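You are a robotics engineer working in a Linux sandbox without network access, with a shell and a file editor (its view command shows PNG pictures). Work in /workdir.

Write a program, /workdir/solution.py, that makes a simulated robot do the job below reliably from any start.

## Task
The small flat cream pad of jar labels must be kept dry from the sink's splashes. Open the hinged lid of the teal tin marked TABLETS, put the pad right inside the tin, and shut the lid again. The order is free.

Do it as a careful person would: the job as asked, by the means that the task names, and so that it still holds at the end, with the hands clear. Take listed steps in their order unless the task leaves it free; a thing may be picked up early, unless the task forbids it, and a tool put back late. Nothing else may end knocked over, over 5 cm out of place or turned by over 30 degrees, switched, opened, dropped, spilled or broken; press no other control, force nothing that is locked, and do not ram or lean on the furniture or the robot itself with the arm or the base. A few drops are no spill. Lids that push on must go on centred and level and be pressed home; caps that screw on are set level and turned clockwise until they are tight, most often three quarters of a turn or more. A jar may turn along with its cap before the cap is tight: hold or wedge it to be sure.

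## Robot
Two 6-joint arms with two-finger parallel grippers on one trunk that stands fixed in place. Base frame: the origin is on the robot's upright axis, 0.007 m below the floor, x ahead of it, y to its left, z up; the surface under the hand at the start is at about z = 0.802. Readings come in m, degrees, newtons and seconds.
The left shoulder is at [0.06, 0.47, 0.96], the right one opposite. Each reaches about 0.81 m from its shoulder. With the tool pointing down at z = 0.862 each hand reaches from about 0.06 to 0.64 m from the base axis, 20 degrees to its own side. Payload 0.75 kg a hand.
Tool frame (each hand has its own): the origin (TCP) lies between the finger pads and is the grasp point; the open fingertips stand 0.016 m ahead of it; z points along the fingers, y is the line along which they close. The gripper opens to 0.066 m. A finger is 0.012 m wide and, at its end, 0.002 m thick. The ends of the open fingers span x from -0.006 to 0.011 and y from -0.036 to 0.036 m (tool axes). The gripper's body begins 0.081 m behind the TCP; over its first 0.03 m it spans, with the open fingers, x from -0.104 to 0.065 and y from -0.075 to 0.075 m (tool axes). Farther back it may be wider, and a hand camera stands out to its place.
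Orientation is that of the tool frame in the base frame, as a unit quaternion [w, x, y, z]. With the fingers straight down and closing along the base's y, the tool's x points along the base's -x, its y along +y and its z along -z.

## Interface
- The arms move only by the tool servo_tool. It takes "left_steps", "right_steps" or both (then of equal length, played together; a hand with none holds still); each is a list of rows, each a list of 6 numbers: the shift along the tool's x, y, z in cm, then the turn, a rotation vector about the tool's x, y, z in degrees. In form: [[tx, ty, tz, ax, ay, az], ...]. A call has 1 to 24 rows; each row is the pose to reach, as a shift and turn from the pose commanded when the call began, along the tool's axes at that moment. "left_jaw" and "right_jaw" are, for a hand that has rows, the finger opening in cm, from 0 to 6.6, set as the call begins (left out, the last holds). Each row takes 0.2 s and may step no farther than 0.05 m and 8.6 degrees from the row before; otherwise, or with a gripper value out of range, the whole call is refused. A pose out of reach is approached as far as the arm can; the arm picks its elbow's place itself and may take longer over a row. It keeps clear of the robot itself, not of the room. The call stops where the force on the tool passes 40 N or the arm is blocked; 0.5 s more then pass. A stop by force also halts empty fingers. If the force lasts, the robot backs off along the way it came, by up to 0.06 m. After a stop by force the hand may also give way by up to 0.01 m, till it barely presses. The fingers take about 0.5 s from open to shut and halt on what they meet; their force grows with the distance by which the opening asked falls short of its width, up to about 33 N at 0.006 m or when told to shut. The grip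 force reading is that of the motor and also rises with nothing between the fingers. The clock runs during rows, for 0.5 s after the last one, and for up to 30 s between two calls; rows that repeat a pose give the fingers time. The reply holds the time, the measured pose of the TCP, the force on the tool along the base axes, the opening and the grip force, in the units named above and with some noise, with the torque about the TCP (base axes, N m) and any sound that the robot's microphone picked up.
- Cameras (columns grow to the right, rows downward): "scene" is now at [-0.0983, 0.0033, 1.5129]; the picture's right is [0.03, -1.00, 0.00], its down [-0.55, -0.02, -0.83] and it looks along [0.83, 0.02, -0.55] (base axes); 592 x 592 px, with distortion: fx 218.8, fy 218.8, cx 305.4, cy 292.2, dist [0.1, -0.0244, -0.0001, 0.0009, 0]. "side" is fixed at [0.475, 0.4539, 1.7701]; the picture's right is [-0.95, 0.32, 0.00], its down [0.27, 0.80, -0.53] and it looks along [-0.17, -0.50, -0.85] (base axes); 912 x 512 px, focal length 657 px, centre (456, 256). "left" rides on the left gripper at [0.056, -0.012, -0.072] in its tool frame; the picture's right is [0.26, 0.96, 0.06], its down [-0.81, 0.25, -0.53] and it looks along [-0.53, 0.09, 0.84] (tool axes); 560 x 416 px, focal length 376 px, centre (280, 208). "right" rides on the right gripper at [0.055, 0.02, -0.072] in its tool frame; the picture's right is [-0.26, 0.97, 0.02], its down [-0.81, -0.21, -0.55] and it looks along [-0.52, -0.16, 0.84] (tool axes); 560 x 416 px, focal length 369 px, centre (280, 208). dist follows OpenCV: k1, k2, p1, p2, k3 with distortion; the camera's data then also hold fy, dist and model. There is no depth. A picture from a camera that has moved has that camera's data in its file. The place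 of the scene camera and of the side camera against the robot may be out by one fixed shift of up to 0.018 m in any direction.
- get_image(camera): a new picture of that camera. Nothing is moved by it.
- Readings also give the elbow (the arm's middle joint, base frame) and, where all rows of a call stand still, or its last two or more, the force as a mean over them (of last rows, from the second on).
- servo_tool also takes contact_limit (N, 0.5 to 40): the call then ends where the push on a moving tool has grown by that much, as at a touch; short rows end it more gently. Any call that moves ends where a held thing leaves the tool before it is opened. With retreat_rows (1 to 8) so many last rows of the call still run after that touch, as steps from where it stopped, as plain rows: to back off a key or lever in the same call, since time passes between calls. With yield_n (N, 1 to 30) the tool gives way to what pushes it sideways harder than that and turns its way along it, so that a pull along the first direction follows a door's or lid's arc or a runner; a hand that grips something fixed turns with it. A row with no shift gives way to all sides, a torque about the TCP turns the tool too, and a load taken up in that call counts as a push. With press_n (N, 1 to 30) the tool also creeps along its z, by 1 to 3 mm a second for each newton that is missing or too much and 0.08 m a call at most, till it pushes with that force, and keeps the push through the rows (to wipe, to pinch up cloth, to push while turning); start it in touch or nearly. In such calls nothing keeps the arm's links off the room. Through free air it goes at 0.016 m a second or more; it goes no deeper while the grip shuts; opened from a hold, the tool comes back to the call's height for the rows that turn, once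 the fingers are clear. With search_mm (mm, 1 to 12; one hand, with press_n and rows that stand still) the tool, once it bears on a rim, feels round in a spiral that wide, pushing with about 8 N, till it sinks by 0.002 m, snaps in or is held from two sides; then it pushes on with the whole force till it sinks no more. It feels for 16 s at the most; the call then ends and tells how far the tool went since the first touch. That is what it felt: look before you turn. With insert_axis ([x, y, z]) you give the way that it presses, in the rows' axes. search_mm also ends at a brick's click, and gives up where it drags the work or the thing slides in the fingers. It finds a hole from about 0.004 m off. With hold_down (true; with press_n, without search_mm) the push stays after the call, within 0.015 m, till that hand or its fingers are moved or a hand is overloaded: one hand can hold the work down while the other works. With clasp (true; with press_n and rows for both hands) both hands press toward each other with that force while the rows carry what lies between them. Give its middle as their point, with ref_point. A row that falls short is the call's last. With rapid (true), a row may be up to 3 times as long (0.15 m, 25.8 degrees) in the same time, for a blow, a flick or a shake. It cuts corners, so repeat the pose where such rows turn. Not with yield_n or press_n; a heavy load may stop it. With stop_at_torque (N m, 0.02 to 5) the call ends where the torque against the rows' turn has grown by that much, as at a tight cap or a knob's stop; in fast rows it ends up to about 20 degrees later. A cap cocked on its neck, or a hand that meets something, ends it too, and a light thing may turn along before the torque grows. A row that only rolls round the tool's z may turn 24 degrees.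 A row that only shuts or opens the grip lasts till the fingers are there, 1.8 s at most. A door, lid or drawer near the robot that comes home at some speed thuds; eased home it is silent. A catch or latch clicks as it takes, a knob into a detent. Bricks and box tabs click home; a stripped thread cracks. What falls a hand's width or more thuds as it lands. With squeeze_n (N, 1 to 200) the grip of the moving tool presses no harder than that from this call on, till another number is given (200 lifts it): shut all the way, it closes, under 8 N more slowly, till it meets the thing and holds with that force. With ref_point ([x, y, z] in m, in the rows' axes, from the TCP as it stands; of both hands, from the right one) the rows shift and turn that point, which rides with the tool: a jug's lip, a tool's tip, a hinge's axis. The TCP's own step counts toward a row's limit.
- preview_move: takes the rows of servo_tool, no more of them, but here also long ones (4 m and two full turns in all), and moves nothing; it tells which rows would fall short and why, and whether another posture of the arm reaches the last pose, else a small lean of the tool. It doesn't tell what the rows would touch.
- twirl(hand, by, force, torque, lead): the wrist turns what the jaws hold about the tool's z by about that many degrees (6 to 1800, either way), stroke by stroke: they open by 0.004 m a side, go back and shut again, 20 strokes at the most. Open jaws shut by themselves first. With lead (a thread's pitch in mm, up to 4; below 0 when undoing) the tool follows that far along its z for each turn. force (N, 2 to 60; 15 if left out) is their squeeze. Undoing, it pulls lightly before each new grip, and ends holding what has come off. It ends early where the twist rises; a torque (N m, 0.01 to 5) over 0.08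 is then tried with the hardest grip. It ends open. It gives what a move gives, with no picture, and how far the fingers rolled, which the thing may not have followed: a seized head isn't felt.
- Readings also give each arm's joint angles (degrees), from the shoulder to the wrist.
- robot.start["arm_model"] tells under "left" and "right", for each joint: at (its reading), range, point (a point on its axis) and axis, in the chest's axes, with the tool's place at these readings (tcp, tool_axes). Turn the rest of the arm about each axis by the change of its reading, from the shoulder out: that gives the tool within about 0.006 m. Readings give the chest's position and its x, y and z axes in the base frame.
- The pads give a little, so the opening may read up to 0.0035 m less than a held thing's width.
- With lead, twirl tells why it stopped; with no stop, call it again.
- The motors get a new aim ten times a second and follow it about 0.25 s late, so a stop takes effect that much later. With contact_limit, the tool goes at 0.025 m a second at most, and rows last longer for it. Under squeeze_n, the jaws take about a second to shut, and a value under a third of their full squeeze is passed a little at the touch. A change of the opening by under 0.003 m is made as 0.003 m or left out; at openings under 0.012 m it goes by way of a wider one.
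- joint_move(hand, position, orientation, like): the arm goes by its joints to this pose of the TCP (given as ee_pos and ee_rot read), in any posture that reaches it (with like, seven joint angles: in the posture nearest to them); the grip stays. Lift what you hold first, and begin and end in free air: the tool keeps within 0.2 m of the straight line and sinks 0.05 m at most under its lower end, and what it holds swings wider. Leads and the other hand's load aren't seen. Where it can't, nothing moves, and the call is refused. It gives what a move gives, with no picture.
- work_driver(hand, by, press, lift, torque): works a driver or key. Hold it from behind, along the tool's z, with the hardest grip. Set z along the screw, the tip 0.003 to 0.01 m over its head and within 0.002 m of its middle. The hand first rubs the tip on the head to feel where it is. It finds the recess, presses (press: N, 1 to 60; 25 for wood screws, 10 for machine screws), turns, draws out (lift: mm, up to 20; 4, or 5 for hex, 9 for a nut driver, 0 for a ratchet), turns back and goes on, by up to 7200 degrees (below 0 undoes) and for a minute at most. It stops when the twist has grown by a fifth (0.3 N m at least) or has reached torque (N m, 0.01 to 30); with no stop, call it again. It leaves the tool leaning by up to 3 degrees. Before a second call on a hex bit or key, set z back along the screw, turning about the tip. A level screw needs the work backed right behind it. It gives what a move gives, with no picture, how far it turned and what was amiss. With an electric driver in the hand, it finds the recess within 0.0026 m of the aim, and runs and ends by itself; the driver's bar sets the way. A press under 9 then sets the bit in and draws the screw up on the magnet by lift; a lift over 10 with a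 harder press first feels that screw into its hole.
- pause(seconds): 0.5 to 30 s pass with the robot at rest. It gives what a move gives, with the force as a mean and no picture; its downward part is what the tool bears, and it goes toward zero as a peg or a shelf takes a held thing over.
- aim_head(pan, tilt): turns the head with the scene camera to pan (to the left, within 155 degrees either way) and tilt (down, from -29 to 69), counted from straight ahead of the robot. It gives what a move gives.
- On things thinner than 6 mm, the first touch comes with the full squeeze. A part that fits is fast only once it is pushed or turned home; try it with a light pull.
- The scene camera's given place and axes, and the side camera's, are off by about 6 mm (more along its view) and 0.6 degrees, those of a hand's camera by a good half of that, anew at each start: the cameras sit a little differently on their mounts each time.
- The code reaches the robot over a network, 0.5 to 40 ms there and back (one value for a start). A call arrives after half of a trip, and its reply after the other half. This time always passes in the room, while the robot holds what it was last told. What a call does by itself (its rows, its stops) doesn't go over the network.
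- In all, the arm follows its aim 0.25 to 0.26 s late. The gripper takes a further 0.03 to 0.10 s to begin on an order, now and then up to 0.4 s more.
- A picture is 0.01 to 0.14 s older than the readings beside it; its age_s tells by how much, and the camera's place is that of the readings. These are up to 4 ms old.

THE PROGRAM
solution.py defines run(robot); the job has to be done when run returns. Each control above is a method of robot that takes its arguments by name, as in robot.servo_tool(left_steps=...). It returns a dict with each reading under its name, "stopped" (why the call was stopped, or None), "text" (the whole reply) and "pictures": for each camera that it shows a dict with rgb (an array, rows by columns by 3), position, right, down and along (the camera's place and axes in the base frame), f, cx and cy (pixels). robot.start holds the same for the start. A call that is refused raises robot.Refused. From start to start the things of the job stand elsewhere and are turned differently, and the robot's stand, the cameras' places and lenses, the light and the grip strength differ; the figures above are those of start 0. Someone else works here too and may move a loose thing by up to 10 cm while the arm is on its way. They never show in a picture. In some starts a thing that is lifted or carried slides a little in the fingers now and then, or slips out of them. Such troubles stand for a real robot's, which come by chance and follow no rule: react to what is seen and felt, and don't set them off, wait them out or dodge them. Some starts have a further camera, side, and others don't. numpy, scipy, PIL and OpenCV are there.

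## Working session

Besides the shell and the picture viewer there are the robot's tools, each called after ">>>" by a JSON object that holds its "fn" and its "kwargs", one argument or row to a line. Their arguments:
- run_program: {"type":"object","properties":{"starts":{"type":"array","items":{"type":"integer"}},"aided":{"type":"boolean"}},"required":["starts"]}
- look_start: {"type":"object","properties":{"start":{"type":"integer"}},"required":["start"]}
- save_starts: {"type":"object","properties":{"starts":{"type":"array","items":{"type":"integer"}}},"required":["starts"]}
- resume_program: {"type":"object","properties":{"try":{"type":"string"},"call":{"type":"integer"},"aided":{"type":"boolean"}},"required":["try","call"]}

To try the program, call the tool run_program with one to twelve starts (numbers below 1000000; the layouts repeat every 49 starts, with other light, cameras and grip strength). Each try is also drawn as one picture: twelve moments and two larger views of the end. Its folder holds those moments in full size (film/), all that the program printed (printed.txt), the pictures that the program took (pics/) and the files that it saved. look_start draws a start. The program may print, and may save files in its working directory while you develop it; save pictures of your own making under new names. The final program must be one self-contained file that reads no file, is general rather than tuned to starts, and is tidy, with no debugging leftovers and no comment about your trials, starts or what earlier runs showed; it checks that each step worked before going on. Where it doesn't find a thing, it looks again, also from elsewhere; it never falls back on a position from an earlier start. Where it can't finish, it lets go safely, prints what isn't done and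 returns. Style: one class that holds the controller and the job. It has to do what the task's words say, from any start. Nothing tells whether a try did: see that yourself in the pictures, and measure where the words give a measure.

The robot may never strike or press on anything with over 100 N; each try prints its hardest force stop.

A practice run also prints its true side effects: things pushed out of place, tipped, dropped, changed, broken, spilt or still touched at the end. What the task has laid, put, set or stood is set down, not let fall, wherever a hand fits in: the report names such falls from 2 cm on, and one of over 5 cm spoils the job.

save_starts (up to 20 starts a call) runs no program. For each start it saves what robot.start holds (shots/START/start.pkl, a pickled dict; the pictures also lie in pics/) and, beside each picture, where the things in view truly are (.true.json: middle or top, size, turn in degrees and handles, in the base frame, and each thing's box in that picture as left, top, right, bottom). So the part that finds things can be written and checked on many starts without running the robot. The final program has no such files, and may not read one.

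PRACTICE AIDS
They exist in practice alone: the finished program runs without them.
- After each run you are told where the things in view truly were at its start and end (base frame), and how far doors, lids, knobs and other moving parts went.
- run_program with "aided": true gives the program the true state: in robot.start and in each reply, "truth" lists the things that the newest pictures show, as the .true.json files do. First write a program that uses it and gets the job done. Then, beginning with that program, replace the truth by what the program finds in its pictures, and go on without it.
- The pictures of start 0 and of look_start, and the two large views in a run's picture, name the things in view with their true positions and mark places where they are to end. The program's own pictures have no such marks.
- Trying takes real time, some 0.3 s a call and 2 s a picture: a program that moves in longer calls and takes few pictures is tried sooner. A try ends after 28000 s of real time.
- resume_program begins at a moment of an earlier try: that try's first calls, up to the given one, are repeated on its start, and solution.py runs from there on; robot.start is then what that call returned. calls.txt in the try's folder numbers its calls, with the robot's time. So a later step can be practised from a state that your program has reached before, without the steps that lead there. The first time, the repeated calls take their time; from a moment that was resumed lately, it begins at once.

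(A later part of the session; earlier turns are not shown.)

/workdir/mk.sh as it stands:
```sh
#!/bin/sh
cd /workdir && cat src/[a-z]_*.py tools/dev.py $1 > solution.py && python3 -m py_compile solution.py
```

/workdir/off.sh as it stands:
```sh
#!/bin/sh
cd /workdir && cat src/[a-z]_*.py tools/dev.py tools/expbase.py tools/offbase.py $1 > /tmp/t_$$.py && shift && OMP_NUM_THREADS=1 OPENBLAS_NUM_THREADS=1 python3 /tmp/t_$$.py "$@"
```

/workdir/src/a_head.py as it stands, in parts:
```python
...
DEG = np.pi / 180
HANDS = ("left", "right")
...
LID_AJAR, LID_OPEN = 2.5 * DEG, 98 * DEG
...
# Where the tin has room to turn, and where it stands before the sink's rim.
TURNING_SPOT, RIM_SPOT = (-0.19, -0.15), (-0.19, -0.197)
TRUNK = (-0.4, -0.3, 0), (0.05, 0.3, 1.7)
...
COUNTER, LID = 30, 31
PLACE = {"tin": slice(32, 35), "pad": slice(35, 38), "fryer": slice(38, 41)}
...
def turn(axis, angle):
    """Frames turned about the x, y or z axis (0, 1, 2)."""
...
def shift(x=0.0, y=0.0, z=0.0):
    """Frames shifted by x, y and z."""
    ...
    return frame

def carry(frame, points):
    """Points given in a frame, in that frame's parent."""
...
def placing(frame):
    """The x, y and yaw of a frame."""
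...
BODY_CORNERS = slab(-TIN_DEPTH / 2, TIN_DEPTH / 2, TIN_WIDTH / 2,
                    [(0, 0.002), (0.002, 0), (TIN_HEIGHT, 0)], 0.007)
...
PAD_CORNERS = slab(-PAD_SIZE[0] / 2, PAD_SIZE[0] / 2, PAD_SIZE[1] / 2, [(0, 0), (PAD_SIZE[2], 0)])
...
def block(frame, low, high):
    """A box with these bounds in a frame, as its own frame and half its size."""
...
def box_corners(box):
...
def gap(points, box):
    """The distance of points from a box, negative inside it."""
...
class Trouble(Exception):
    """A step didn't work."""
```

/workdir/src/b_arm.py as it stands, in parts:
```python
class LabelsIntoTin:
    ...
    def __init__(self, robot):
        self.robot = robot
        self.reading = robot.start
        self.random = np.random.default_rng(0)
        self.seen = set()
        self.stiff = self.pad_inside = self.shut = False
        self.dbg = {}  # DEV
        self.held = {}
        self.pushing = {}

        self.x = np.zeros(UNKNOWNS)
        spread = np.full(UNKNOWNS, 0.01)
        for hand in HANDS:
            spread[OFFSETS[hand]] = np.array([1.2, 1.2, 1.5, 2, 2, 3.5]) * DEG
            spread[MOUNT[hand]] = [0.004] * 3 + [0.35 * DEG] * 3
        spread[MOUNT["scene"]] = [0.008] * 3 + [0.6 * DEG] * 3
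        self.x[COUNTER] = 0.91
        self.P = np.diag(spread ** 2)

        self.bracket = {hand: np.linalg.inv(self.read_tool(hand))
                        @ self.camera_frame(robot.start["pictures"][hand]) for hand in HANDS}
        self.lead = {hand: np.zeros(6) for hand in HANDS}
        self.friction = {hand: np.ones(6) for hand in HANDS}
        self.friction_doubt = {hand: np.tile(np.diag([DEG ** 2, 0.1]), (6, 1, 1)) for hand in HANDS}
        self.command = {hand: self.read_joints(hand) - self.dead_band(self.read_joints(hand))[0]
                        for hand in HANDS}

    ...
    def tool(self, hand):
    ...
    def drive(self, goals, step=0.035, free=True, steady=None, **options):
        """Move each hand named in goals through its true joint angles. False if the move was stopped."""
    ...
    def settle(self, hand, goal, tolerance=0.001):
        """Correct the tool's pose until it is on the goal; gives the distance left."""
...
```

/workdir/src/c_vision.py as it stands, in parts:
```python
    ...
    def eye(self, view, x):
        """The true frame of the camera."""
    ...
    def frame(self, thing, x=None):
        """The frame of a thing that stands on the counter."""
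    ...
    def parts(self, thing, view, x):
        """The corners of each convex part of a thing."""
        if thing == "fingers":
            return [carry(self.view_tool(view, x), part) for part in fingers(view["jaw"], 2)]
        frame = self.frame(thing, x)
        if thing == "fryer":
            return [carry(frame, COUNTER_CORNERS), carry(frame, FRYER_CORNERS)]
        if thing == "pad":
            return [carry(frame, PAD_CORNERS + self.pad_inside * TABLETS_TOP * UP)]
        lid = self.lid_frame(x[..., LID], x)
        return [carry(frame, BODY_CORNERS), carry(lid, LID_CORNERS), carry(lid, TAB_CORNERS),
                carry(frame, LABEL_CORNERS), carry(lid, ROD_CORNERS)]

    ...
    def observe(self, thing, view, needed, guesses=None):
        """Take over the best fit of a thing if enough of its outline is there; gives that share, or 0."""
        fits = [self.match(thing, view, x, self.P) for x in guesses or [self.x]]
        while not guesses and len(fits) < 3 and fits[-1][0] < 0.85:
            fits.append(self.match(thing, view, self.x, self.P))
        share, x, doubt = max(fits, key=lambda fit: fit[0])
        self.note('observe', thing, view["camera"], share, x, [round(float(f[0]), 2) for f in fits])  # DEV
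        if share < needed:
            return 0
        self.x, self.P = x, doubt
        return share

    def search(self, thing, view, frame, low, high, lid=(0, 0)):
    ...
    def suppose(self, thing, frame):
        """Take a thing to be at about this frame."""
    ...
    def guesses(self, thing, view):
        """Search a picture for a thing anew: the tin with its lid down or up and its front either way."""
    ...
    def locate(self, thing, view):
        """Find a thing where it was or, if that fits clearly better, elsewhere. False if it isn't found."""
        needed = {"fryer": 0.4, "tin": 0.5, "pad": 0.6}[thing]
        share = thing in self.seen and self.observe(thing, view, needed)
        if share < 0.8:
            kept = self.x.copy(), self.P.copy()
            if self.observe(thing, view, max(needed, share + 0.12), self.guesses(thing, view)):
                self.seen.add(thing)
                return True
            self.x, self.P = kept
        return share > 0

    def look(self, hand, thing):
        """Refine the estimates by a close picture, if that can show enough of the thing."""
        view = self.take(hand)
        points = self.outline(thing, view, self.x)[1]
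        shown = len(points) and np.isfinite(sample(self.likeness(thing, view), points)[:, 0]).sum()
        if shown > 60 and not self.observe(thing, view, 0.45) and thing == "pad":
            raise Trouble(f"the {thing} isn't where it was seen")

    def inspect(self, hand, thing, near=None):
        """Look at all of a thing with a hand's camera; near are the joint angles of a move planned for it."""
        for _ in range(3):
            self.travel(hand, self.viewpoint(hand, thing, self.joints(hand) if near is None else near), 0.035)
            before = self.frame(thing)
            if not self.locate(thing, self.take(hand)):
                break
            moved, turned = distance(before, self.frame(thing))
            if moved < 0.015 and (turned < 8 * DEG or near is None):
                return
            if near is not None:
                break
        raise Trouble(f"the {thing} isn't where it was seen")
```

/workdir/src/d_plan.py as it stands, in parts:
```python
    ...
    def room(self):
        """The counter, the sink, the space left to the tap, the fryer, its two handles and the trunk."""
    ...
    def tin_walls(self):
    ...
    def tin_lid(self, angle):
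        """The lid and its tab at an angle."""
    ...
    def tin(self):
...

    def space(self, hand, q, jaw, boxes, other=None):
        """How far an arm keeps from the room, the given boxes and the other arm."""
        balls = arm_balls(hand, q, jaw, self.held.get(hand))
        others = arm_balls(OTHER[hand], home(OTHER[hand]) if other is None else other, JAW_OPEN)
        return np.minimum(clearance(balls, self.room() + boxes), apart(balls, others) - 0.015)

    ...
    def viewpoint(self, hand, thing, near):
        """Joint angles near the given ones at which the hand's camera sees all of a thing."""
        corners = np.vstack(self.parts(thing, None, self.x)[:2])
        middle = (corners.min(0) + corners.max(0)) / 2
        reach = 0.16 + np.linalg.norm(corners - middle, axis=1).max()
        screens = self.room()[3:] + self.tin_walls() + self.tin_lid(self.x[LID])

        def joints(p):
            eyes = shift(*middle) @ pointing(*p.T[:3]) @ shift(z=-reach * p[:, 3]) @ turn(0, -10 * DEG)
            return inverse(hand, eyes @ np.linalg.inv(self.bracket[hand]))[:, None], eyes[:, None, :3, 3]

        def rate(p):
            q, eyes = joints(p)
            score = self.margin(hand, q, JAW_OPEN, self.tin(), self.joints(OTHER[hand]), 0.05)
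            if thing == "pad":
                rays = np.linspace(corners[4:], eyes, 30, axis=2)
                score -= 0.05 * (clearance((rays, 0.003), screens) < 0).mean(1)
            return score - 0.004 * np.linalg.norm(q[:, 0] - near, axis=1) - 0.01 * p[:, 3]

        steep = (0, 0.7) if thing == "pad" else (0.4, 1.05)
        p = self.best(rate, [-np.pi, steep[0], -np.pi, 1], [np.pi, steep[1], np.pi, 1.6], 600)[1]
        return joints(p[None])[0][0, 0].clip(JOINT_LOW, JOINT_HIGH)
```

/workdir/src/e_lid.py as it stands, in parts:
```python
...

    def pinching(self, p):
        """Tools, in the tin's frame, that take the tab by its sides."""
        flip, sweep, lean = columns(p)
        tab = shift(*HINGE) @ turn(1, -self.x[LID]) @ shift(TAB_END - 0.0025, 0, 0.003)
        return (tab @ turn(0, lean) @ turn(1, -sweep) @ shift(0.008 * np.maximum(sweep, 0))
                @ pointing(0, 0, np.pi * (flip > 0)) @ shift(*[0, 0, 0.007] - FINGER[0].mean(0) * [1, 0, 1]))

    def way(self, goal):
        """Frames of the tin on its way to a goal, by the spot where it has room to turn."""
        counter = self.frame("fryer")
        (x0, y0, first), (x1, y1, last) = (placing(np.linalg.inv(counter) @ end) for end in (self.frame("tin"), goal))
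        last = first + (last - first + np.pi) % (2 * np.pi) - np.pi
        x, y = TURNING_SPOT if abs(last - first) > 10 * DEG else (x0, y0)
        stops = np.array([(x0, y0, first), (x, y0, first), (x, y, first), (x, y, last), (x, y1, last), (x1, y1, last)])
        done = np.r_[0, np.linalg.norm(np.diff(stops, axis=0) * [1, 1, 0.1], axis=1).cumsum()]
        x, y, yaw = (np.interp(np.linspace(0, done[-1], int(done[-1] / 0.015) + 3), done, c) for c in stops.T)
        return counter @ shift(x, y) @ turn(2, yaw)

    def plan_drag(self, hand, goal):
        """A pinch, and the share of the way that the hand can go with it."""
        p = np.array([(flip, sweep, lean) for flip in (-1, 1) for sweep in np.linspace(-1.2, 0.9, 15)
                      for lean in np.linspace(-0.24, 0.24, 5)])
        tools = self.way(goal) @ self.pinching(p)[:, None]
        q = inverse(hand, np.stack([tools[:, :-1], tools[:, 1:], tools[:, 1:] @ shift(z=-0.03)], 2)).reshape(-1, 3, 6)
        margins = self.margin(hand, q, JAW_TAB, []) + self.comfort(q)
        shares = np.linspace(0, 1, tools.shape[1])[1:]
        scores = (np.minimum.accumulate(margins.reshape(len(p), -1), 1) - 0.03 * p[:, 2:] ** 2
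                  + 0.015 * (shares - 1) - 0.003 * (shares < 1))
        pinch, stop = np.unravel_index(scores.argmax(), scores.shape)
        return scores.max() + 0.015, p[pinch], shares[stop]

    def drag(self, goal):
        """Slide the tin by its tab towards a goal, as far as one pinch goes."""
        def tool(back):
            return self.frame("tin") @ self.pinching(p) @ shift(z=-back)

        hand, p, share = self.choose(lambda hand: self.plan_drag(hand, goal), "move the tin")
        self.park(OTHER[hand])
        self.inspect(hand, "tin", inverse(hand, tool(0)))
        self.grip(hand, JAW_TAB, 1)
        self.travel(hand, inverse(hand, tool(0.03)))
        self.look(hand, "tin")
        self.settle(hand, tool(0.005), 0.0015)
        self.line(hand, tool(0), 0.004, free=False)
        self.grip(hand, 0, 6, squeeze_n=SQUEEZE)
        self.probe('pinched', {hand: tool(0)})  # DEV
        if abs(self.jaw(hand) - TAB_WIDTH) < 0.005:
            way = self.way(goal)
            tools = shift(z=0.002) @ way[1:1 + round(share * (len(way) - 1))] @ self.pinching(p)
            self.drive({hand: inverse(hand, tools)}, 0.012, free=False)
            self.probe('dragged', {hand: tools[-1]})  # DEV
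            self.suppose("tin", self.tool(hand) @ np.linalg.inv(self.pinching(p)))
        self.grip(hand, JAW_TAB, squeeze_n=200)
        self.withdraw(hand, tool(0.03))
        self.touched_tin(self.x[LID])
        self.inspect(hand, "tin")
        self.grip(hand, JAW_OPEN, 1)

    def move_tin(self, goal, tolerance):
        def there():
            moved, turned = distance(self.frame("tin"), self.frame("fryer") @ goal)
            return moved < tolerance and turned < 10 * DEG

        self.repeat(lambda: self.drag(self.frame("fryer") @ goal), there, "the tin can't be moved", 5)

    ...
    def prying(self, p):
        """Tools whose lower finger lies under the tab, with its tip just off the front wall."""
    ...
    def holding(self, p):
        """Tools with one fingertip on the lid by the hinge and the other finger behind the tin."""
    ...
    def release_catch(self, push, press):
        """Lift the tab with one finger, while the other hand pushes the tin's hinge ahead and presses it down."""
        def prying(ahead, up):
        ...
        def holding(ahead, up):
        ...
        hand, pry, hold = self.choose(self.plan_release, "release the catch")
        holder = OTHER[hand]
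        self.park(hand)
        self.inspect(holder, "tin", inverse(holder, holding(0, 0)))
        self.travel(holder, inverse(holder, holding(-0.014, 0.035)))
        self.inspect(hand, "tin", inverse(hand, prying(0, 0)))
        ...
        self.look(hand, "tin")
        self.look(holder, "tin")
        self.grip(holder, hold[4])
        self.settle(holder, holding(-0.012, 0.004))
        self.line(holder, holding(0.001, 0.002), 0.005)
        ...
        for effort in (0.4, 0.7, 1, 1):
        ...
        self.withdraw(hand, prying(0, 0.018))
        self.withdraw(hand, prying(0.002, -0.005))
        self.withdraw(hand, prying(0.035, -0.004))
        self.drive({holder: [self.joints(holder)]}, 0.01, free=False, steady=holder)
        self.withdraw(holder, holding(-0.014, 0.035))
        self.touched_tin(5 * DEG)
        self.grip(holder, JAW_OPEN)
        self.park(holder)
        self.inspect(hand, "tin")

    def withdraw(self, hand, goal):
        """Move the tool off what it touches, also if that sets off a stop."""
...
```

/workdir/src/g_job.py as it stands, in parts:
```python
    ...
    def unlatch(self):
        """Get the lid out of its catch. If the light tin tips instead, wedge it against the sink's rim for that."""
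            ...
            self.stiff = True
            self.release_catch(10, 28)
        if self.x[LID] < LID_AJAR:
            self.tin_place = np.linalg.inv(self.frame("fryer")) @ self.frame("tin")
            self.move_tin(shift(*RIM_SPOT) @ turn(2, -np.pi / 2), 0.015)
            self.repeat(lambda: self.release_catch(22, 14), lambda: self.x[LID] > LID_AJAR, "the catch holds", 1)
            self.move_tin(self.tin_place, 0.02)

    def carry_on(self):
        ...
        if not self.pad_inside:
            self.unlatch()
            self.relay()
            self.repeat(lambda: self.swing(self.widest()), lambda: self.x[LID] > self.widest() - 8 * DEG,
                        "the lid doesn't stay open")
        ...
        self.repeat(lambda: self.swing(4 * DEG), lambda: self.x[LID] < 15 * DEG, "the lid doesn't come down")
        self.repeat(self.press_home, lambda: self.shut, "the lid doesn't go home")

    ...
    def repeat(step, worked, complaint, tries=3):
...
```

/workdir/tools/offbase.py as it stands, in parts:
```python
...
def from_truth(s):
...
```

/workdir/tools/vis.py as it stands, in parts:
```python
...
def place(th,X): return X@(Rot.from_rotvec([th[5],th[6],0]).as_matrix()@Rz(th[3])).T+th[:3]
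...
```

```bash
cd /workdir && cat src/f_pad.py e.py /tmp/d.py tools/offbase.py tools/expbase.py tools/pr.sh tools/ev.sh; ls tools
```

```text
    # ---------------------------------------------------------------- the pad

    @staticmethod
    def grasping(p):
        """Tools, in the pad's frame, that take it across its width."""
        flip, tilt, along = columns(p)
        return shift(along) @ standing(pointing(0, tilt, np.pi * (flip > 0)))

    @staticmethod
    def above(tool, way):
        """Tools drawn back from the pad: first upward, then also along their fingers."""
        back = 0.55 * np.maximum(way - 0.01, 0)
        return shift(z=way - back) @ tool @ shift(z=-back)

    def laying(self, p):
        """Frames of the pad just above the tablets."""
        x, y, yaw, pitch, roll, hover = columns(p)
        pad = turn(2, yaw) @ turn(1, pitch) @ turn(0, roll)
        height = np.maximum(0.002 - lowest(carry(pad, PAD_CORNERS))[..., 2], 0.013 * hover)
        return self.frame("tin") @ shift(x, y, TABLETS_TOP + height) @ pad

    def spot(self, p):
        """Frames of the pad on the counter."""
        x, y, yaw = columns(p)
        return self.frame("fryer") @ shift(x, y) @ turn(2, yaw)

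    def rate_grasp(self, hand, pad, grasp, lid):
        q = inverse(hand, self.above((pad @ self.grasping(grasp))[:, None], np.array([0.01, 0.05])))
        return self.margin(hand, q, JAW_OPEN, self.tin_body() + self.tin_lid(lid), wanted=0.008) + 0.3 * self.comfort(q)

    @staticmethod
    def rate_hold(grasp):
        """A small bonus for upright fingers near the pad's middle."""
        return -0.002 * grasp[:, 1] ** 4 - 4 * grasp[:, 2] ** 2

    def rate_laying(self, hand, grasp, p, lid):
        pad = self.laying(p)
        q = inverse(hand, shift(z=np.array([0, 0.025, 0.05])) @ (pad @ self.grasping(grasp))[:, None])
        corners = np.abs(carry(np.linalg.inv(self.frame("tin")) @ pad, PAD_CORNERS))[..., :2]
        inside = ([TIN_DEPTH / 2, TIN_WIDTH / 2] - corners).min((1, 2)) - TIN_WALL
        fall = pad[:, 2, 3] - self.x[COUNTER] - TABLETS_TOP
        return (self.margin(hand, q, JAW_LOOSE, self.tin_walls() + self.tin_lid(lid), wanted=0.008)
                + 0.3 * self.comfort(q) + np.minimum(inside - 0.007, 0) + 0.1 * np.minimum(inside - 0.016, 0)
                - 0.1 * fall + 2 * np.minimum(0.016 - fall, 0) + self.rate_hold(grasp))

    def plan_transfer(self, hand, lid, from_here=True):
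        """A grasp and a place in the tin; unless from_here, wherever the pad may have to lie for it."""
        def rate(p):
            score = self.rate_laying(hand, p[:, :3], p[:, 3:], lid)
            return score + self.rate_grasp(hand, self.frame("pad"), p[:, :3], lid) if from_here else score

        return self.best(rate, -np.r_[GRASP_RANGE, LAYING_RANGE], np.r_[GRASP_RANGE, LAYING_RANGE], 4000)

    def plan_relay(self, hand, takers):
        """A grasp and a spot on the counter from where one of the takers' plans will work."""
        def rate(p):
            pad, grasp = self.spot(p[:, 3:]), p[:, :3]
            free = clearance((carry(pad, PAD_BALLS[:, :3]), PAD_BALLS[:, 3]), self.tin_body())
            return (self.rate_grasp(hand, self.frame("pad"), grasp, self.x[LID]) + self.rate_hold(grasp)
                    + self.rate_grasp(hand, pad, grasp, self.x[LID]) + np.minimum(free - 0.015, 0)
                    + self.rate_grasp(taker, pad, plan[:3], self.widest()) + score
                    - 0.005 * distance(pad, self.frame("pad"))[0])

        plans = []
        for taker, (score, plan) in takers.items():
            plans.append(self.best(rate, [*-GRASP_RANGE, -0.225, -0.16, -np.pi], [*GRASP_RANGE, -0.06, 0.15, np.pi], 3000))
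        return max(plans, key=lambda plan: plan[0])

    def check_grip(self, hand):
        if hand in self.held and abs(self.jaw(hand) - PAD_SIZE[1]) > 0.006:
            del self.held[hand]
            raise Trouble("the pad isn't between the fingers")

    def pick(self, hand, grasp):
        """Take the pad off the counter."""
        def tool(way):
            return self.above(self.frame("pad") @ self.grasping(grasp), way)

        self.inspect(hand, "pad", inverse(hand, tool(0)))
        self.travel(hand, inverse(hand, tool(0.05)))
        self.look(hand, "pad")
        self.line(hand, tool(0.014))
        self.look(hand, "pad")
        self.settle(hand, tool(0.009), 0.0015)
        self.line(hand, shift(z=-0.001) @ tool(0), 0.005, free=False)
        self.probe('down', {hand: tool(0)})  # DEV
        self.grip(hand, 0, 6, squeeze_n=SQUEEZE)
        self.probe('grip', {hand: tool(0)})  # DEV
        self.held[hand] = np.linalg.inv(self.grasping(grasp))
        for way in (0.01, 0.05):
            self.check_grip(hand)
            self.withdraw(hand, tool(way))

    def lay(self, hand, place):
        """Set the pad down at the frame that place gives."""
        def tool(up):
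            return shift(z=up) @ place() @ grasp

        grasp = np.linalg.inv(self.held[hand])
        self.travel(hand, inverse(hand, tool(0.05)), 0.02)
        self.look(hand, "tin")
        self.settle(hand, tool(0.04), 0.002)
        self.check_grip(hand)
        self.line(hand, tool(0), 0.007, free=False)
        self.probe('lay', {hand: tool(0)})  # DEV
        self.grip(hand, JAW_LOOSE)
        del self.held[hand]
        self.suppose("pad", place())
        self.withdraw(hand, tool(0.05))
        self.grip(hand, JAW_OPEN, 1, squeeze_n=200)

    def relay(self):
        """If the pad lies badly for its way into the tin, move it to a better spot first."""
        direct = max(self.plan_transfer(hand, self.widest())[0] for hand in HANDS)
        if direct > -0.009:
            return
        takers = {hand: self.plan_transfer(hand, self.widest(), False) for hand in HANDS}
        score, p, hand = max(((*self.plan_relay(hand, takers), hand) for hand in HANDS), key=lambda plan: plan[0])
        self.note('relay', round(1e3 * direct), round(1e3 * score), hand, p)  # DEV
        if score > max(direct + 0.003, -0.03):
            self.park(OTHER[hand])
            self.pick(hand, p[:3])
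            self.lay(hand, lambda: shift(z=0.001) @ self.spot(p[3:]))
            self.inspect(hand, "pad")

    def transfer(self):
        """Put the pad into the open tin."""
        hand, p = self.choose(lambda hand: self.plan_transfer(hand, self.x[LID]), "put the pad into the tin")
        self.park(OTHER[hand])
        self.inspect(hand, "tin", inverse(hand, self.laying(p[3:]) @ self.grasping(p[:3])))
        self.pick(hand, p[:3])
        self.lay(hand, lambda: self.laying(p[3:]))
        self.pad_inside = True
        self.inspect(hand, "pad")
def work(job):
    job.prepare(); job.survey(); job.unlatch(); job.back_off()
LabelsIntoTin.work=work
for s in map(int,sys.argv[1:]):
    job=from_truth(s); job.joints=home; t0=time.time(); out=''; T0=job.frame('tin'); F=job.frame('fryer')
    out+='here %s | '%[round(1e3*job.plan_release(h)[0]) for h in HANDS]
    for goal in (F@shift(*RIM_SPOT)@turn(2,-np.pi/2),T0):
        for k in range(4):
            try: h,p,share=job.choose(lambda h: job.plan_drag(h,goal),'x')
            except Trouble: out+='NONE '; break
            sc=job.plan_drag(h,goal)[0]-.015*share+.003*(share<1)
            w=job.way(goal); job.suppose('tin',w[round(share*(len(w)-1))])
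            out+='%s(%.0f,%.0f m%.0f)>%.0f '%(h[0],p[1]/DEG,p[2]/DEG,1e3*sc,job.x[PLACE['tin']][2]/DEG)
            if share==1: break
        if job.x[LID]<.02: out+='| rim %.0f | '%(1e3*job.plan_release('right')[0]); job.x[LID]=8*DEG
    print(s,'%.0f'%(placing(T0)[2]/DEG),out,flush=True)
import glob,sys,os
exec(open('/workdir/tools/truth.py').read())
class Fake:
    Refused=Exception
    def __init__(s,st): s.start=st; s.log=[0]
def from_truth(s):
    st=pickle.load(open(f'/workdir/shots/{s}/start.pkl','rb')); th=truth(s); t=tin_of(th)
    job=LabelsIntoTin(Fake(st))
    job.x[PLACE['tin']]=t[[0,1,3]]; job.x[LID]=t[4]; job.x[COUNTER]=t[2]
    p=th['pad of jar labels']; job.x[PLACE['pad']]=[*p['centre'][:2],np.radians(p['yaw'])]
    class R: truth=th
    fryer_truth(R,job)
    return job
def replay(run):
    """Yields (job, view, truth) for each hand picture of a logged run, with the doubt loosened as a run would."""
    L=pickle.load(open(f'/workdir/runs/{run}/log.pkl','rb')); rec=Rec(Fake(L[0])); job=LabelsIntoTin(rec)
    for h in HANDS: job.observe('fingers',dict(L[0]['pictures'][h],camera=h,joints=job.read_joints(h),jaw=job.jaw(h)),.4)
    first=True
    for i,r in enumerate(L[1:],1):
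        rec.see(r); n,k=r['_call']
        if n=='get_image':
            c=k['camera']
            if first:
                first=False; t=rec.tin(); job.x[PLACE['tin']]=t[:3]; job.x[LID]=t[3]; job.x[COUNTER]=t[4]; job.forget(np.r_[PLACE['tin'],LID,COUNTER],[.002,.002,.02,.02,.001]); job.x[PLACE['pad']]=rec.pad(); fryer_truth(rec,job)
            v=dict(r['pictures'][c],camera=c)
            if c in HANDS: v.update(joints=job.read_joints(c),jaw=job.jaw(c))
            yield i,job,v,rec
        elif 'left_ee_pos' in r:
            old={h:job.tool(h) for h in HANDS}; job.reading=r
            for h in HANDS:
                m,t=distance(old[h],job.tool(h))
                if m>.001: job.loosen(OFFSETS[h],JOINT_DRIFT*np.sqrt(min(m+.2*t+.01,.5)))
def sheet(ims,n,scale,out='/workdir/v/a.png'):
    ims=[cv2.resize(im,None,fx=scale,fy=scale,interpolation=cv2.INTER_AREA) for im in ims]
    while len(ims)%n: ims.append(ims[0]*0)
    cv2.imwrite(out,np.vstack([np.hstack(ims[i:i+n]) for i in range(0,len(ims),n)]))
LabelsIntoTin.offline=True
def begin(robot):
    rec=Rec(robot); job=LabelsIntoTin(rec)
    for h in HANDS:
        job.observe('fingers',dict(robot.start['pictures'][h],camera=h,joints=job.read_joints(h),jaw=job.jaw(h)),.4)
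    for h in HANDS:
        job.line(h,shift(.25,.45*SIDE[h],1.16)@pointing(0,0),.035)
    rec.aim_head(pan=5,tilt=45); v=job.take('scene')
    t=rec.tin(); job.x[PLACE['tin']]=t[:3]; job.x[LID]=t[3]; job.x[COUNTER]=t[4]; job.forget(np.r_[PLACE['tin'],LID,COUNTER],[.002,.002,.02,.02,.001])
    job.x[PLACE['pad']]=rec.pad(); job.forget(PLACE['pad'],[.002,.002,.02])
    return rec,job
def show(rec,job,h,tag):
    job.take('scene'); t=rec.truth['tablets tin']; r=job.reading
    print(len(rec.log)-1,tag,'tin',t['centre'],t['yaw'],t.get('tilt'),'lid',rec.truth['tablets tin lid']['now'],'F',r[h+'_force'],r.get('sound') or '')
def jm(job,h,T): 
    q=inverse(h,T); return job.drive({h:[q]})
def jac(h,q):
    T=forward(h,q); J=[]
    for j in range(6):
        U=forward(h,q+1e-6*np.eye(6)[j]); J.append(np.r_[(U-T)[:3,3],Rotation.from_matrix(U[:3,:3]@T[:3,:3].T).as_rotvec()]/1e-6)
    return np.array(J).T
def fryer_truth(rec,job):
    a,b=(rec.truth.get(n+' fryer dial') for n in ('left','right'))
    if not (a or b): a=dict(centre=[.68,.17])
    a=np.array(a['centre'][:2]) if a else np.array(b['centre'][:2])+[0,.175]; b=np.array(b['centre'][:2]) if b else a-[0,.175]; d=a-b
    job.x[PLACE['fryer']]=[*(a+b)/2,np.arctan2(d[1],d[0])-np.pi/2]
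#!/bin/sh
# probes of runs with a prefix
for d in /workdir/runs/$1*; do echo "== ${d##*/}"; grep -vE "^[0-9]+ (tin|pad|fingers|fryer)/" $d/fits.txt | grep -E "${2:-.}" | sed -e 's/(array.*//' -e 's/stopped in row//' -e 's/; the comm.*//' -e "s/[()',]\+ */ /g" -e 's/  */ /g' | cut -c1-130; done
#!/bin/sh
# short events of runs with a prefix
for d in /workdir/runs/$1*; do echo "== ${d##*/}"; grep -E "TROUBLE|STOP|relay|release|put the|lay |calls|heard" $d/fits.txt | sed -e 's/(array.*//' -e 's/stopped in row//' -e 's/; the comm.*//' -e 's/| tin.*//' | cut -c1-110 | tr '\n' ';'; echo; done
base.py
calls.py
cat.sh
data.py
dev.py
e038.txt
e_lid_twist.txt
e_lid_vhold.txt
e_lid_w2.txt
ev.sh
expbase.py
fs.py
lg.py
mont.py
off1.py
offbase.py
pr.sh
summ.py
summ2.py
tile.py
truth.py
vis.py
```

```bash
cd /workdir && python3 - <<'EOF'
import re
def sub(f,a,b):
    s=open(f).read(); assert s.count(a)==1,(f,a,s.count(a)); open(f,'w').write(s.replace(a,b))
A,C,E,G='src/a_head.py','src/c_vision.py','src/e_lid.py','src/g_job.py'
sub(A,'(-0.19, -0.15), (-0.19, -0.197)','(-0.19, -0.15), (-0.19, -0.209)\nSINK_RIM = (-0.29, -0.3, 0), (-0.09, -0.266, 0.029)')
sub(C,'''        if thing == "pad":
            boxes = self.tin_walls() + self.tin_lid(self.x[LID]) if self.pad_inside else self.tin()
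            rays = np.linspace(self.parts("pad", view, self.x)[0], self.eye(view, self.x)[:3, 3], 200).reshape(-1, 3)
            covers += [box_corners(box) for box in boxes if not self.pad_inside or gap(rays, box).min() < 0.002]
''','''        if thing == "pad" and not self.pad_inside:
            covers += map(box_corners, self.tin())
        elif thing != "fryer":
            boxes = [block(self.frame("fryer"), *SINK_RIM)] if thing == "tin" else self.open_tin()
            rays = np.linspace(self.parts(thing, view, self.x)[0], self.eye(view, self.x)[:3, 3], 200).reshape(-1, 3)
            covers += [box_corners(box) for box in boxes if gap(rays, box).min() < 0.002]
''')
sub(C,'''gives that share, or 0."""''','''gives that share."""''')
sub(C,'''        if share < needed:
            return 0
        self.x, self.P = x, doubt
        return share
''','''        if share >= needed:
            self.x, self.P = x, doubt
        return share
''')
sub(C,'''        needed = {"fryer": 0.4, "tin": 0.5, "pad": 0.6}[thing]
        share = thing in self.seen and self.observe(thing, view, needed)
        if share < 0.8:
            kept = self.x.copy(), self.P.copy()
            if self.observe(thing, view, max(needed, share + 0.12), self.guesses(thing, view)):
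                self.seen.add(thing)
                return True
            self.x, self.P = kept
        return share > 0
''','''        needed, anew = {"fryer": (0.4, 0.4), "tin": (0.42, 0.52), "pad": (0.6, 0.6)}[thing]
        share = thing in self.seen and self.observe(thing, view, needed)
        if share < 0.8:
            kept, anew = (self.x.copy(), self.P.copy()), max(anew, share + 0.12)
            if self.observe(thing, view, anew, self.guesses(thing, view)) >= anew:
                self.seen.add(thing)
                return True
            self.x, self.P = kept
        return share >= needed
''')
sub(C,'not self.observe(thing, view, 0.45) and','self.observe(thing, view, 0.45) < 0.45 and')
sub('src/d_plan.py','''    def space(self, hand, q, jaw, boxes, other=None):''','''    def open_tin(self):
        return self.tin_walls() + self.tin_lid(self.x[LID])

    def space(self, hand, q, jaw, boxes, other=None):''')
sub('src/d_plan.py','self.room()[3:] + self.tin_walls() + self.tin_lid(self.x[LID])','self.room()[3:] + self.open_tin()')
sub(E,'''        last = first + (last - first + np.pi) % (2 * np.pi) - np.pi
''','''        first, last = (np.array([first, last]) - AWKWARD_FRONT) % (2 * np.pi) + AWKWARD_FRONT
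        last -= 2 * np.pi * np.trunc((last - first) / (300 * DEG))
''')
sub(A,'SINK_RIM =','''# The tab is hardest to reach when the tin faces this way, so it isn't turned through it.
AWKWARD_FRONT = 50 * DEG
SINK_RIM =''')
sub(E,'''for sweep in np.linspace(-1.2, 0.9, 15)
                      for lean in np.linspace(-0.24, 0.24, 5)])''','''for sweep in np.linspace(-1.2, 1.05, 16)
                      for lean in np.linspace(-0.39, 0.39, 7)])''')
sub(E,'''            tools = shift(z=0.002) @ way[1:1 + round(share * (len(way) - 1))] @ self.pinching(p)
''','''            lift = shift(z=0.002 if self.x[LID] < LID_AJAR else 0.012)
            tools = lift @ way[1:1 + round(share * (len(way) - 1))] @ self.pinching(p)
''')
sub(E,'''        self.withdraw(hand, prying(0.002, -0.005))
        self.withdraw(hand, prying(0.035, -0.004))
        self.drive({holder: [self.joints(holder)]}, 0.01, free=False, steady=holder)
        self.withdraw(holder, holding(-0.014, 0.035))
''','''        self.drive({holder: [self.joints(holder)]}, 0.01, free=False, steady=holder)
        self.withdraw(holder, holding(-0.014, 0.035))
        self.withdraw(hand, prying(0.002, -0.005))
        self.withdraw(hand, prying(0.035, -0.004))
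''')
EOF
cat > /tmp/d.py <<'EOF'
for s in map(int,sys.argv[1:]):
    job=from_truth(s); job.joints=home; t0=time.time(); out=''; T0=job.frame('tin'); F=job.frame('fryer')
    out+='tin %s pad %s '%tuple(np.round(np.array(placing(np.linalg.inv(F)@job.frame(t)))*[1e3,1e3,1/DEG]).astype(int) for t in('tin','pad'))
    w=job.way(F@shift(*RIM_SPOT)@turn(2,-np.pi/2)); P=carry(job.frame('pad'),PAD_CORNERS)
    out+='clear %.0f '%(1e3*min(gap(P,block(f,BODY_CORNERS.min(0)-[0,0,1],BODY_CORNERS.max(0))).min() for f in w))
    for goal in (F@shift(*RIM_SPOT)@turn(2,-np.pi/2),T0):
        for k in range(4):
            sc,p,share,h=max(((*job.plan_drag(h,goal),h) for h in HANDS),key=lambda a:a[0])
            sc=sc-.015*share+.003*(share<1)
            w=job.way(goal); job.suppose('tin',w[round(share*(len(w)-1))])
            out+='%s(%.0f,%.0f m%.0f)>%.0f '%(h[0],p[1]/DEG,p[2]/DEG,1e3*sc,job.x[PLACE['tin']][2]/DEG)
            if share==1: break
        out+='| '; job.x[LID]=8*DEG
    print(s,out,'%.0fs'%(time.time()-t0),flush=True)
EOF
(./off.sh /tmp/d.py 1 2 4 6 8 9 10 11 12 13 14 16 20 22 24 > /tmp/d1.txt &  ./off.sh /tmp/d.py 25 26 27 28 29 31 34 37 42 43 44 46 47 48 > /tmp/d2.txt; wait); cat /tmp/d1.txt /tmp/d2.txt
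```

```text
1 tin [-194 -157   37] pad [-129   70  -84] clear 89 r(26,15 m-5)>-64 r(-52,7 m-2)>-94 | r(9,22 m-7)>8 r(43,0 m-1)>33 |  2s
2 tin [-187 -114  -76] pad [-163   71 -103] clear 71 r(-52,0 m-1)>-85 | r(-69,0 m-1)>-71 |  1s
4 tin [-112 -176  168] pad [-155   96  109] clear 108 r(-43,-7 m-2)>-91 | r(-52,-7 m-3)>167 |  2s
6 tin [-164 -161   16] pad [-117  -11  -92] clear 16 l(52,0 m-6)>-85 | l(43,-7 m-3)>21 |  1s
8 tin [-164 -149  -36] pad [-156   33 -106] clear 49 r(17,22 m-11)>-90 | r(0,22 m-7)>-36 r(43,22 m-7)>-36 |  0s
9 tin [-105 -181  100] pad [-125  -56  -21] clear -5 r(60,-15 m-7)>140 r(-26,-22 m-10)>-90 | r(-43,0 m-0)>-163 l(-52,7 m-3)>100 r(60,-7 m-6)>100 |  5s
10 tin [-106 -171   94] pad [-205  -22   28] clear 2 r(60,-15 m-17)>140 r(-17,-22 m-8)>-103 r(-43,0 m0)>-90 | r(-52,0 m-1)>-179 l(-52,0 m-1)>94 r(60,0 m-2)>94 r(60,-7 m-16)>94 |  4s
11 tin [-126 -173  170] pad [-123   16 -103] clear 44 r(-34,-7 m-2)>-90 | r(-43,-7 m-2)>170 |  2s
12 tin [-177 -119   93] pad [-244   27  -68] clear 49 l(-34,0 m-1)>175 r(-43,-7 m-3)>-89 | r(-52,0 m-1)>-169 l(-52,7 m-2)>94 |  3s
13 tin [-209 -178   87] pad [-234  100   26] clear 126 l(-43,0 m-1)>177 r(-43,0 m-1)>-95 | r(-52,0 m-1)>177 l(-52,0 m-2)>82 |  3s
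14 tin [-156 -174  -64] pad [-77  24 173] clear 76 l(60,0 m-3)>-92 | l(52,0 m-3)>-66 |  1s
16 tin [-159 -149  123] pad [-145   61  178] clear 92 l(-34,7 m-1)>-173 r(-43,0 m-3)>-87 | r(-52,0 m-2)>-165 l(-52,0 m-2)>126 |  2s
20 tin [-180 -104 -113] pad [-95  16 -39] clear 51 r(-43,0 m0)>-90 | r(-52,0 m0)>-113 |  1s
22 tin [-148 -176  -87] pad [-141  -19  -84] clear 60 r(-52,0 m-1)>-85 | l(43,7 m-1)>-82 |  0s
24 tin [-154 -165  150] pad [-249   44    7] clear 80 l(9,7 m-4)>-93 r(-52,0 m-0)>-87 | r(-52,0 m-1)>-157 l(-52,7 m-1)>153 |  3s
25 tin [-200 -141 -140] pad [-189   85  156] clear 100 r(-34,0 m-1)>-87 | r(-52,0 m-1)>-137 |  1s
26 tin [-172  -94  155] pad [-202  144 -131] clear 100 l(17,15 m-5)>-96 r(-43,0 m0)>-90 | r(-43,-7 m-1)>-176 l(-43,0 m-1)>155 |  3s
27 tin [-122 -166  -19] pad [-153   44  154] clear 70 r(26,22 m-11)>-90 | r(9,22 m-7)>-19 r(60,0 m-3)>-19 |  1s
28 tin [-161 -140   71] pad [-173   56  168] clear 86 l(-43,-15 m-5)>164 r(-43,-7 m-2)>-90 | r(-52,0 m-1)>-180 l(-52,7 m-3)>88 r(60,0 m-1)>71 |  3s
29 tin [-191 -132  -89] pad [-88 112 -52] clear 142 r(-52,0 m0)>-84 | l(60,0 m0)>-83 |  1s
31 tin [-159 -135  102] pad [-173  110  -61] clear 120 l(-34,0 m-0)>-172 r(-43,-7 m-2)>-83 | r(-52,0 m-2)>-163 l(-43,7 m-1)>109 |  4s
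34 tin [-116 -156  -99] pad [-201   45  -72] clear 94 r(-52,7 m-2)>-90 | r(-69,0 m-1)>-99 |  1s
37 tin [-179 -174 -178] pad [-199   33   18] clear 57 r(-34,-7 m-1)>-90 | r(-43,-7 m-1)>-178 |  2s
42 tin [-129 -135 -161] pad [ -86   83 -122] clear 83 r(-43,0 m-1)>-85 | r(-52,0 m-2)>-156 |  1s
43 tin [-204 -120 -137] pad [-196   45 -107] clear 33 r(-34,0 m0)>-90 | r(-43,0 m0)>-137 |  1s
44 tin [-185 -180 -115] pad [-236  -15  -62] clear 8 r(-43,0 m-1)>-90 | r(-52,0 m-1)>-115 |  1s
46 tin [-115 -181   94] pad [-135   34  166] clear 74 l(-17,-22 m-12)>177 l(26,7 m-4)>-86 | r(-52,0 m-1)>-159 l(-52,0 m-1)>98 r(60,-22 m-7)>98 |  4s
47 tin [-148 -164  -35] pad [-177   54   -8] clear 86 r(17,7 m-3)>-90 | r(9,7 m-4)>-35 |  1s
48 tin [-222  -96 -168] pad [-232  122  -59] clear 93 l(34,7 m-4)>-84 | l(26,15 m-4)>-162 |  2s
```

```bash
cd /workdir && cat > /tmp/sub.py <<'EOF'
def sub(f,a,b):
    s=open(f).read(); assert s.count(a)==1,(f,a,s.count(a)); open(f,'w').write(s.replace(a,b))
A,B,C,D,E,F,G=['/workdir/src/%s.py'%n for n in 'a_head b_arm c_vision d_plan e_lid f_pad g_job'.split()]
EOF
python3 - <<'EOF'
exec(open('/tmp/sub.py').read())
sub(G,'''            self.release_catch(10, 28)
        if self.x[LID] < LID_AJAR:
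            self.tin_place = np.linalg.inv(self.frame("fryer")) @ self.frame("tin")
            self.move_tin(shift(*RIM_SPOT) @ turn(2, -np.pi / 2), 0.015)
            self.repeat(lambda: self.release_catch(22, 14), lambda: self.x[LID] > LID_AJAR, "the catch holds", 1)
            self.move_tin(self.tin_place, 0.02)
''','''            self.release_catch(12, 28)
        for _ in range(2):
            if self.x[LID] < LID_AJAR:
                self.move_tin(shift(*RIM_SPOT) @ turn(2, -np.pi / 2), 0.02, 8 * DEG)
                self.release_catch(22, 14)
        if self.x[LID] < LID_AJAR:
            raise Trouble("the catch holds")

    def put_back(self):
        """Return the tin to where it stood, if it has left that place."""
        if self.tin_place is not None and self.x[LID] < 30 * DEG:
            self.move_tin(self.tin_place, 0.03, 16 * DEG)
''')
sub(G,'''            self.unlatch()
''','''            self.unlatch()
            self.put_back()
''')
sub(G,'''        self.repeat(self.press_home,''','''        self.put_back()
        self.repeat(self.press_home,''')
sub(G,'''        for _ in range(3):
            try:''','''        for _ in range(8):
            try:''')
sub(E,'''    def move_tin(self, goal, tolerance):''','''    def move_tin(self, goal, way, angle):
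        """Bring the tin to within a way and an angle of a frame on the counter."""''')
sub(E,'moved < tolerance and turned < 10 * DEG','moved < way and turned < angle')
sub(B,'''        self.seen = set()
''','''        self.seen = set()
        self.tin_place = None
''')
sub(E,'''        self.look(hand, "tin")
        self.settle(hand, tool(0.005), 0.0015)
''','''        self.look(hand, "tin")
        self.mark_tin()
        self.settle(hand, tool(0.005), 0.0015)
''')
sub(E,'''        self.look(holder, "tin")
''','''        self.look(holder, "tin")
        self.mark_tin()
''')
sub(E,'''        self.look(hand, "tin")
        self.settle(hand, tools()[1], 0.0015)
''','''        self.look(hand, "tin")
        self.mark_tin()
        self.settle(hand, tools()[1], 0.0015)
''')
sub(E,'''    def pinching(self, p):''','''    def mark_tin(self):
        """Remember where on the counter the tin stood before it was first touched."""
        if self.tin_place is None:
            self.tin_place = np.linalg.inv(self.frame("fryer")) @ self.frame("tin")

    def pinching(self, p):''')
EOF
./mk.sh && cat tools/summ2.py | head -30; ls runs | tail -3
```

```text
import pickle,json,glob,os,sys
import numpy as np
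for s in sorted(int(x) for x in os.listdir('shots')):
    d=pickle.load(open(f'shots/{s}/start.pkl','rb'))
    th={}
    for f in glob.glob(f'shots/{s}/pics/*.true.json'):
        for t in json.load(open(f))['things']:
            th[t['name']]=t
    t=th['tablets tin'];l=th['tablets tin lid'];p=th.get('pad of jar labels')
    h=np.array(l['handles'][0])-l['pivot']
    fr=[th[k]['handles'][0][:2] for k in th if 'fryer drawer' in k]
    print(s,'side' in d['pictures'],'tin',t['centre'],'front %4.0f'%np.degrees(np.arctan2(h[1],h[0])),'lid',l['now'],'pad',p and (p['centre'][:2],p['yaw']),fr, set(th)-{'tablets tin','tablets tin lid','pad of jar labels','left fryer dial','right fryer dial','left fryer drawer','right fryer drawer','washing-up bowl','dishwasher tablet','air fryer','tap spout'} or '')
041_start14
041_start44
041_start9
```

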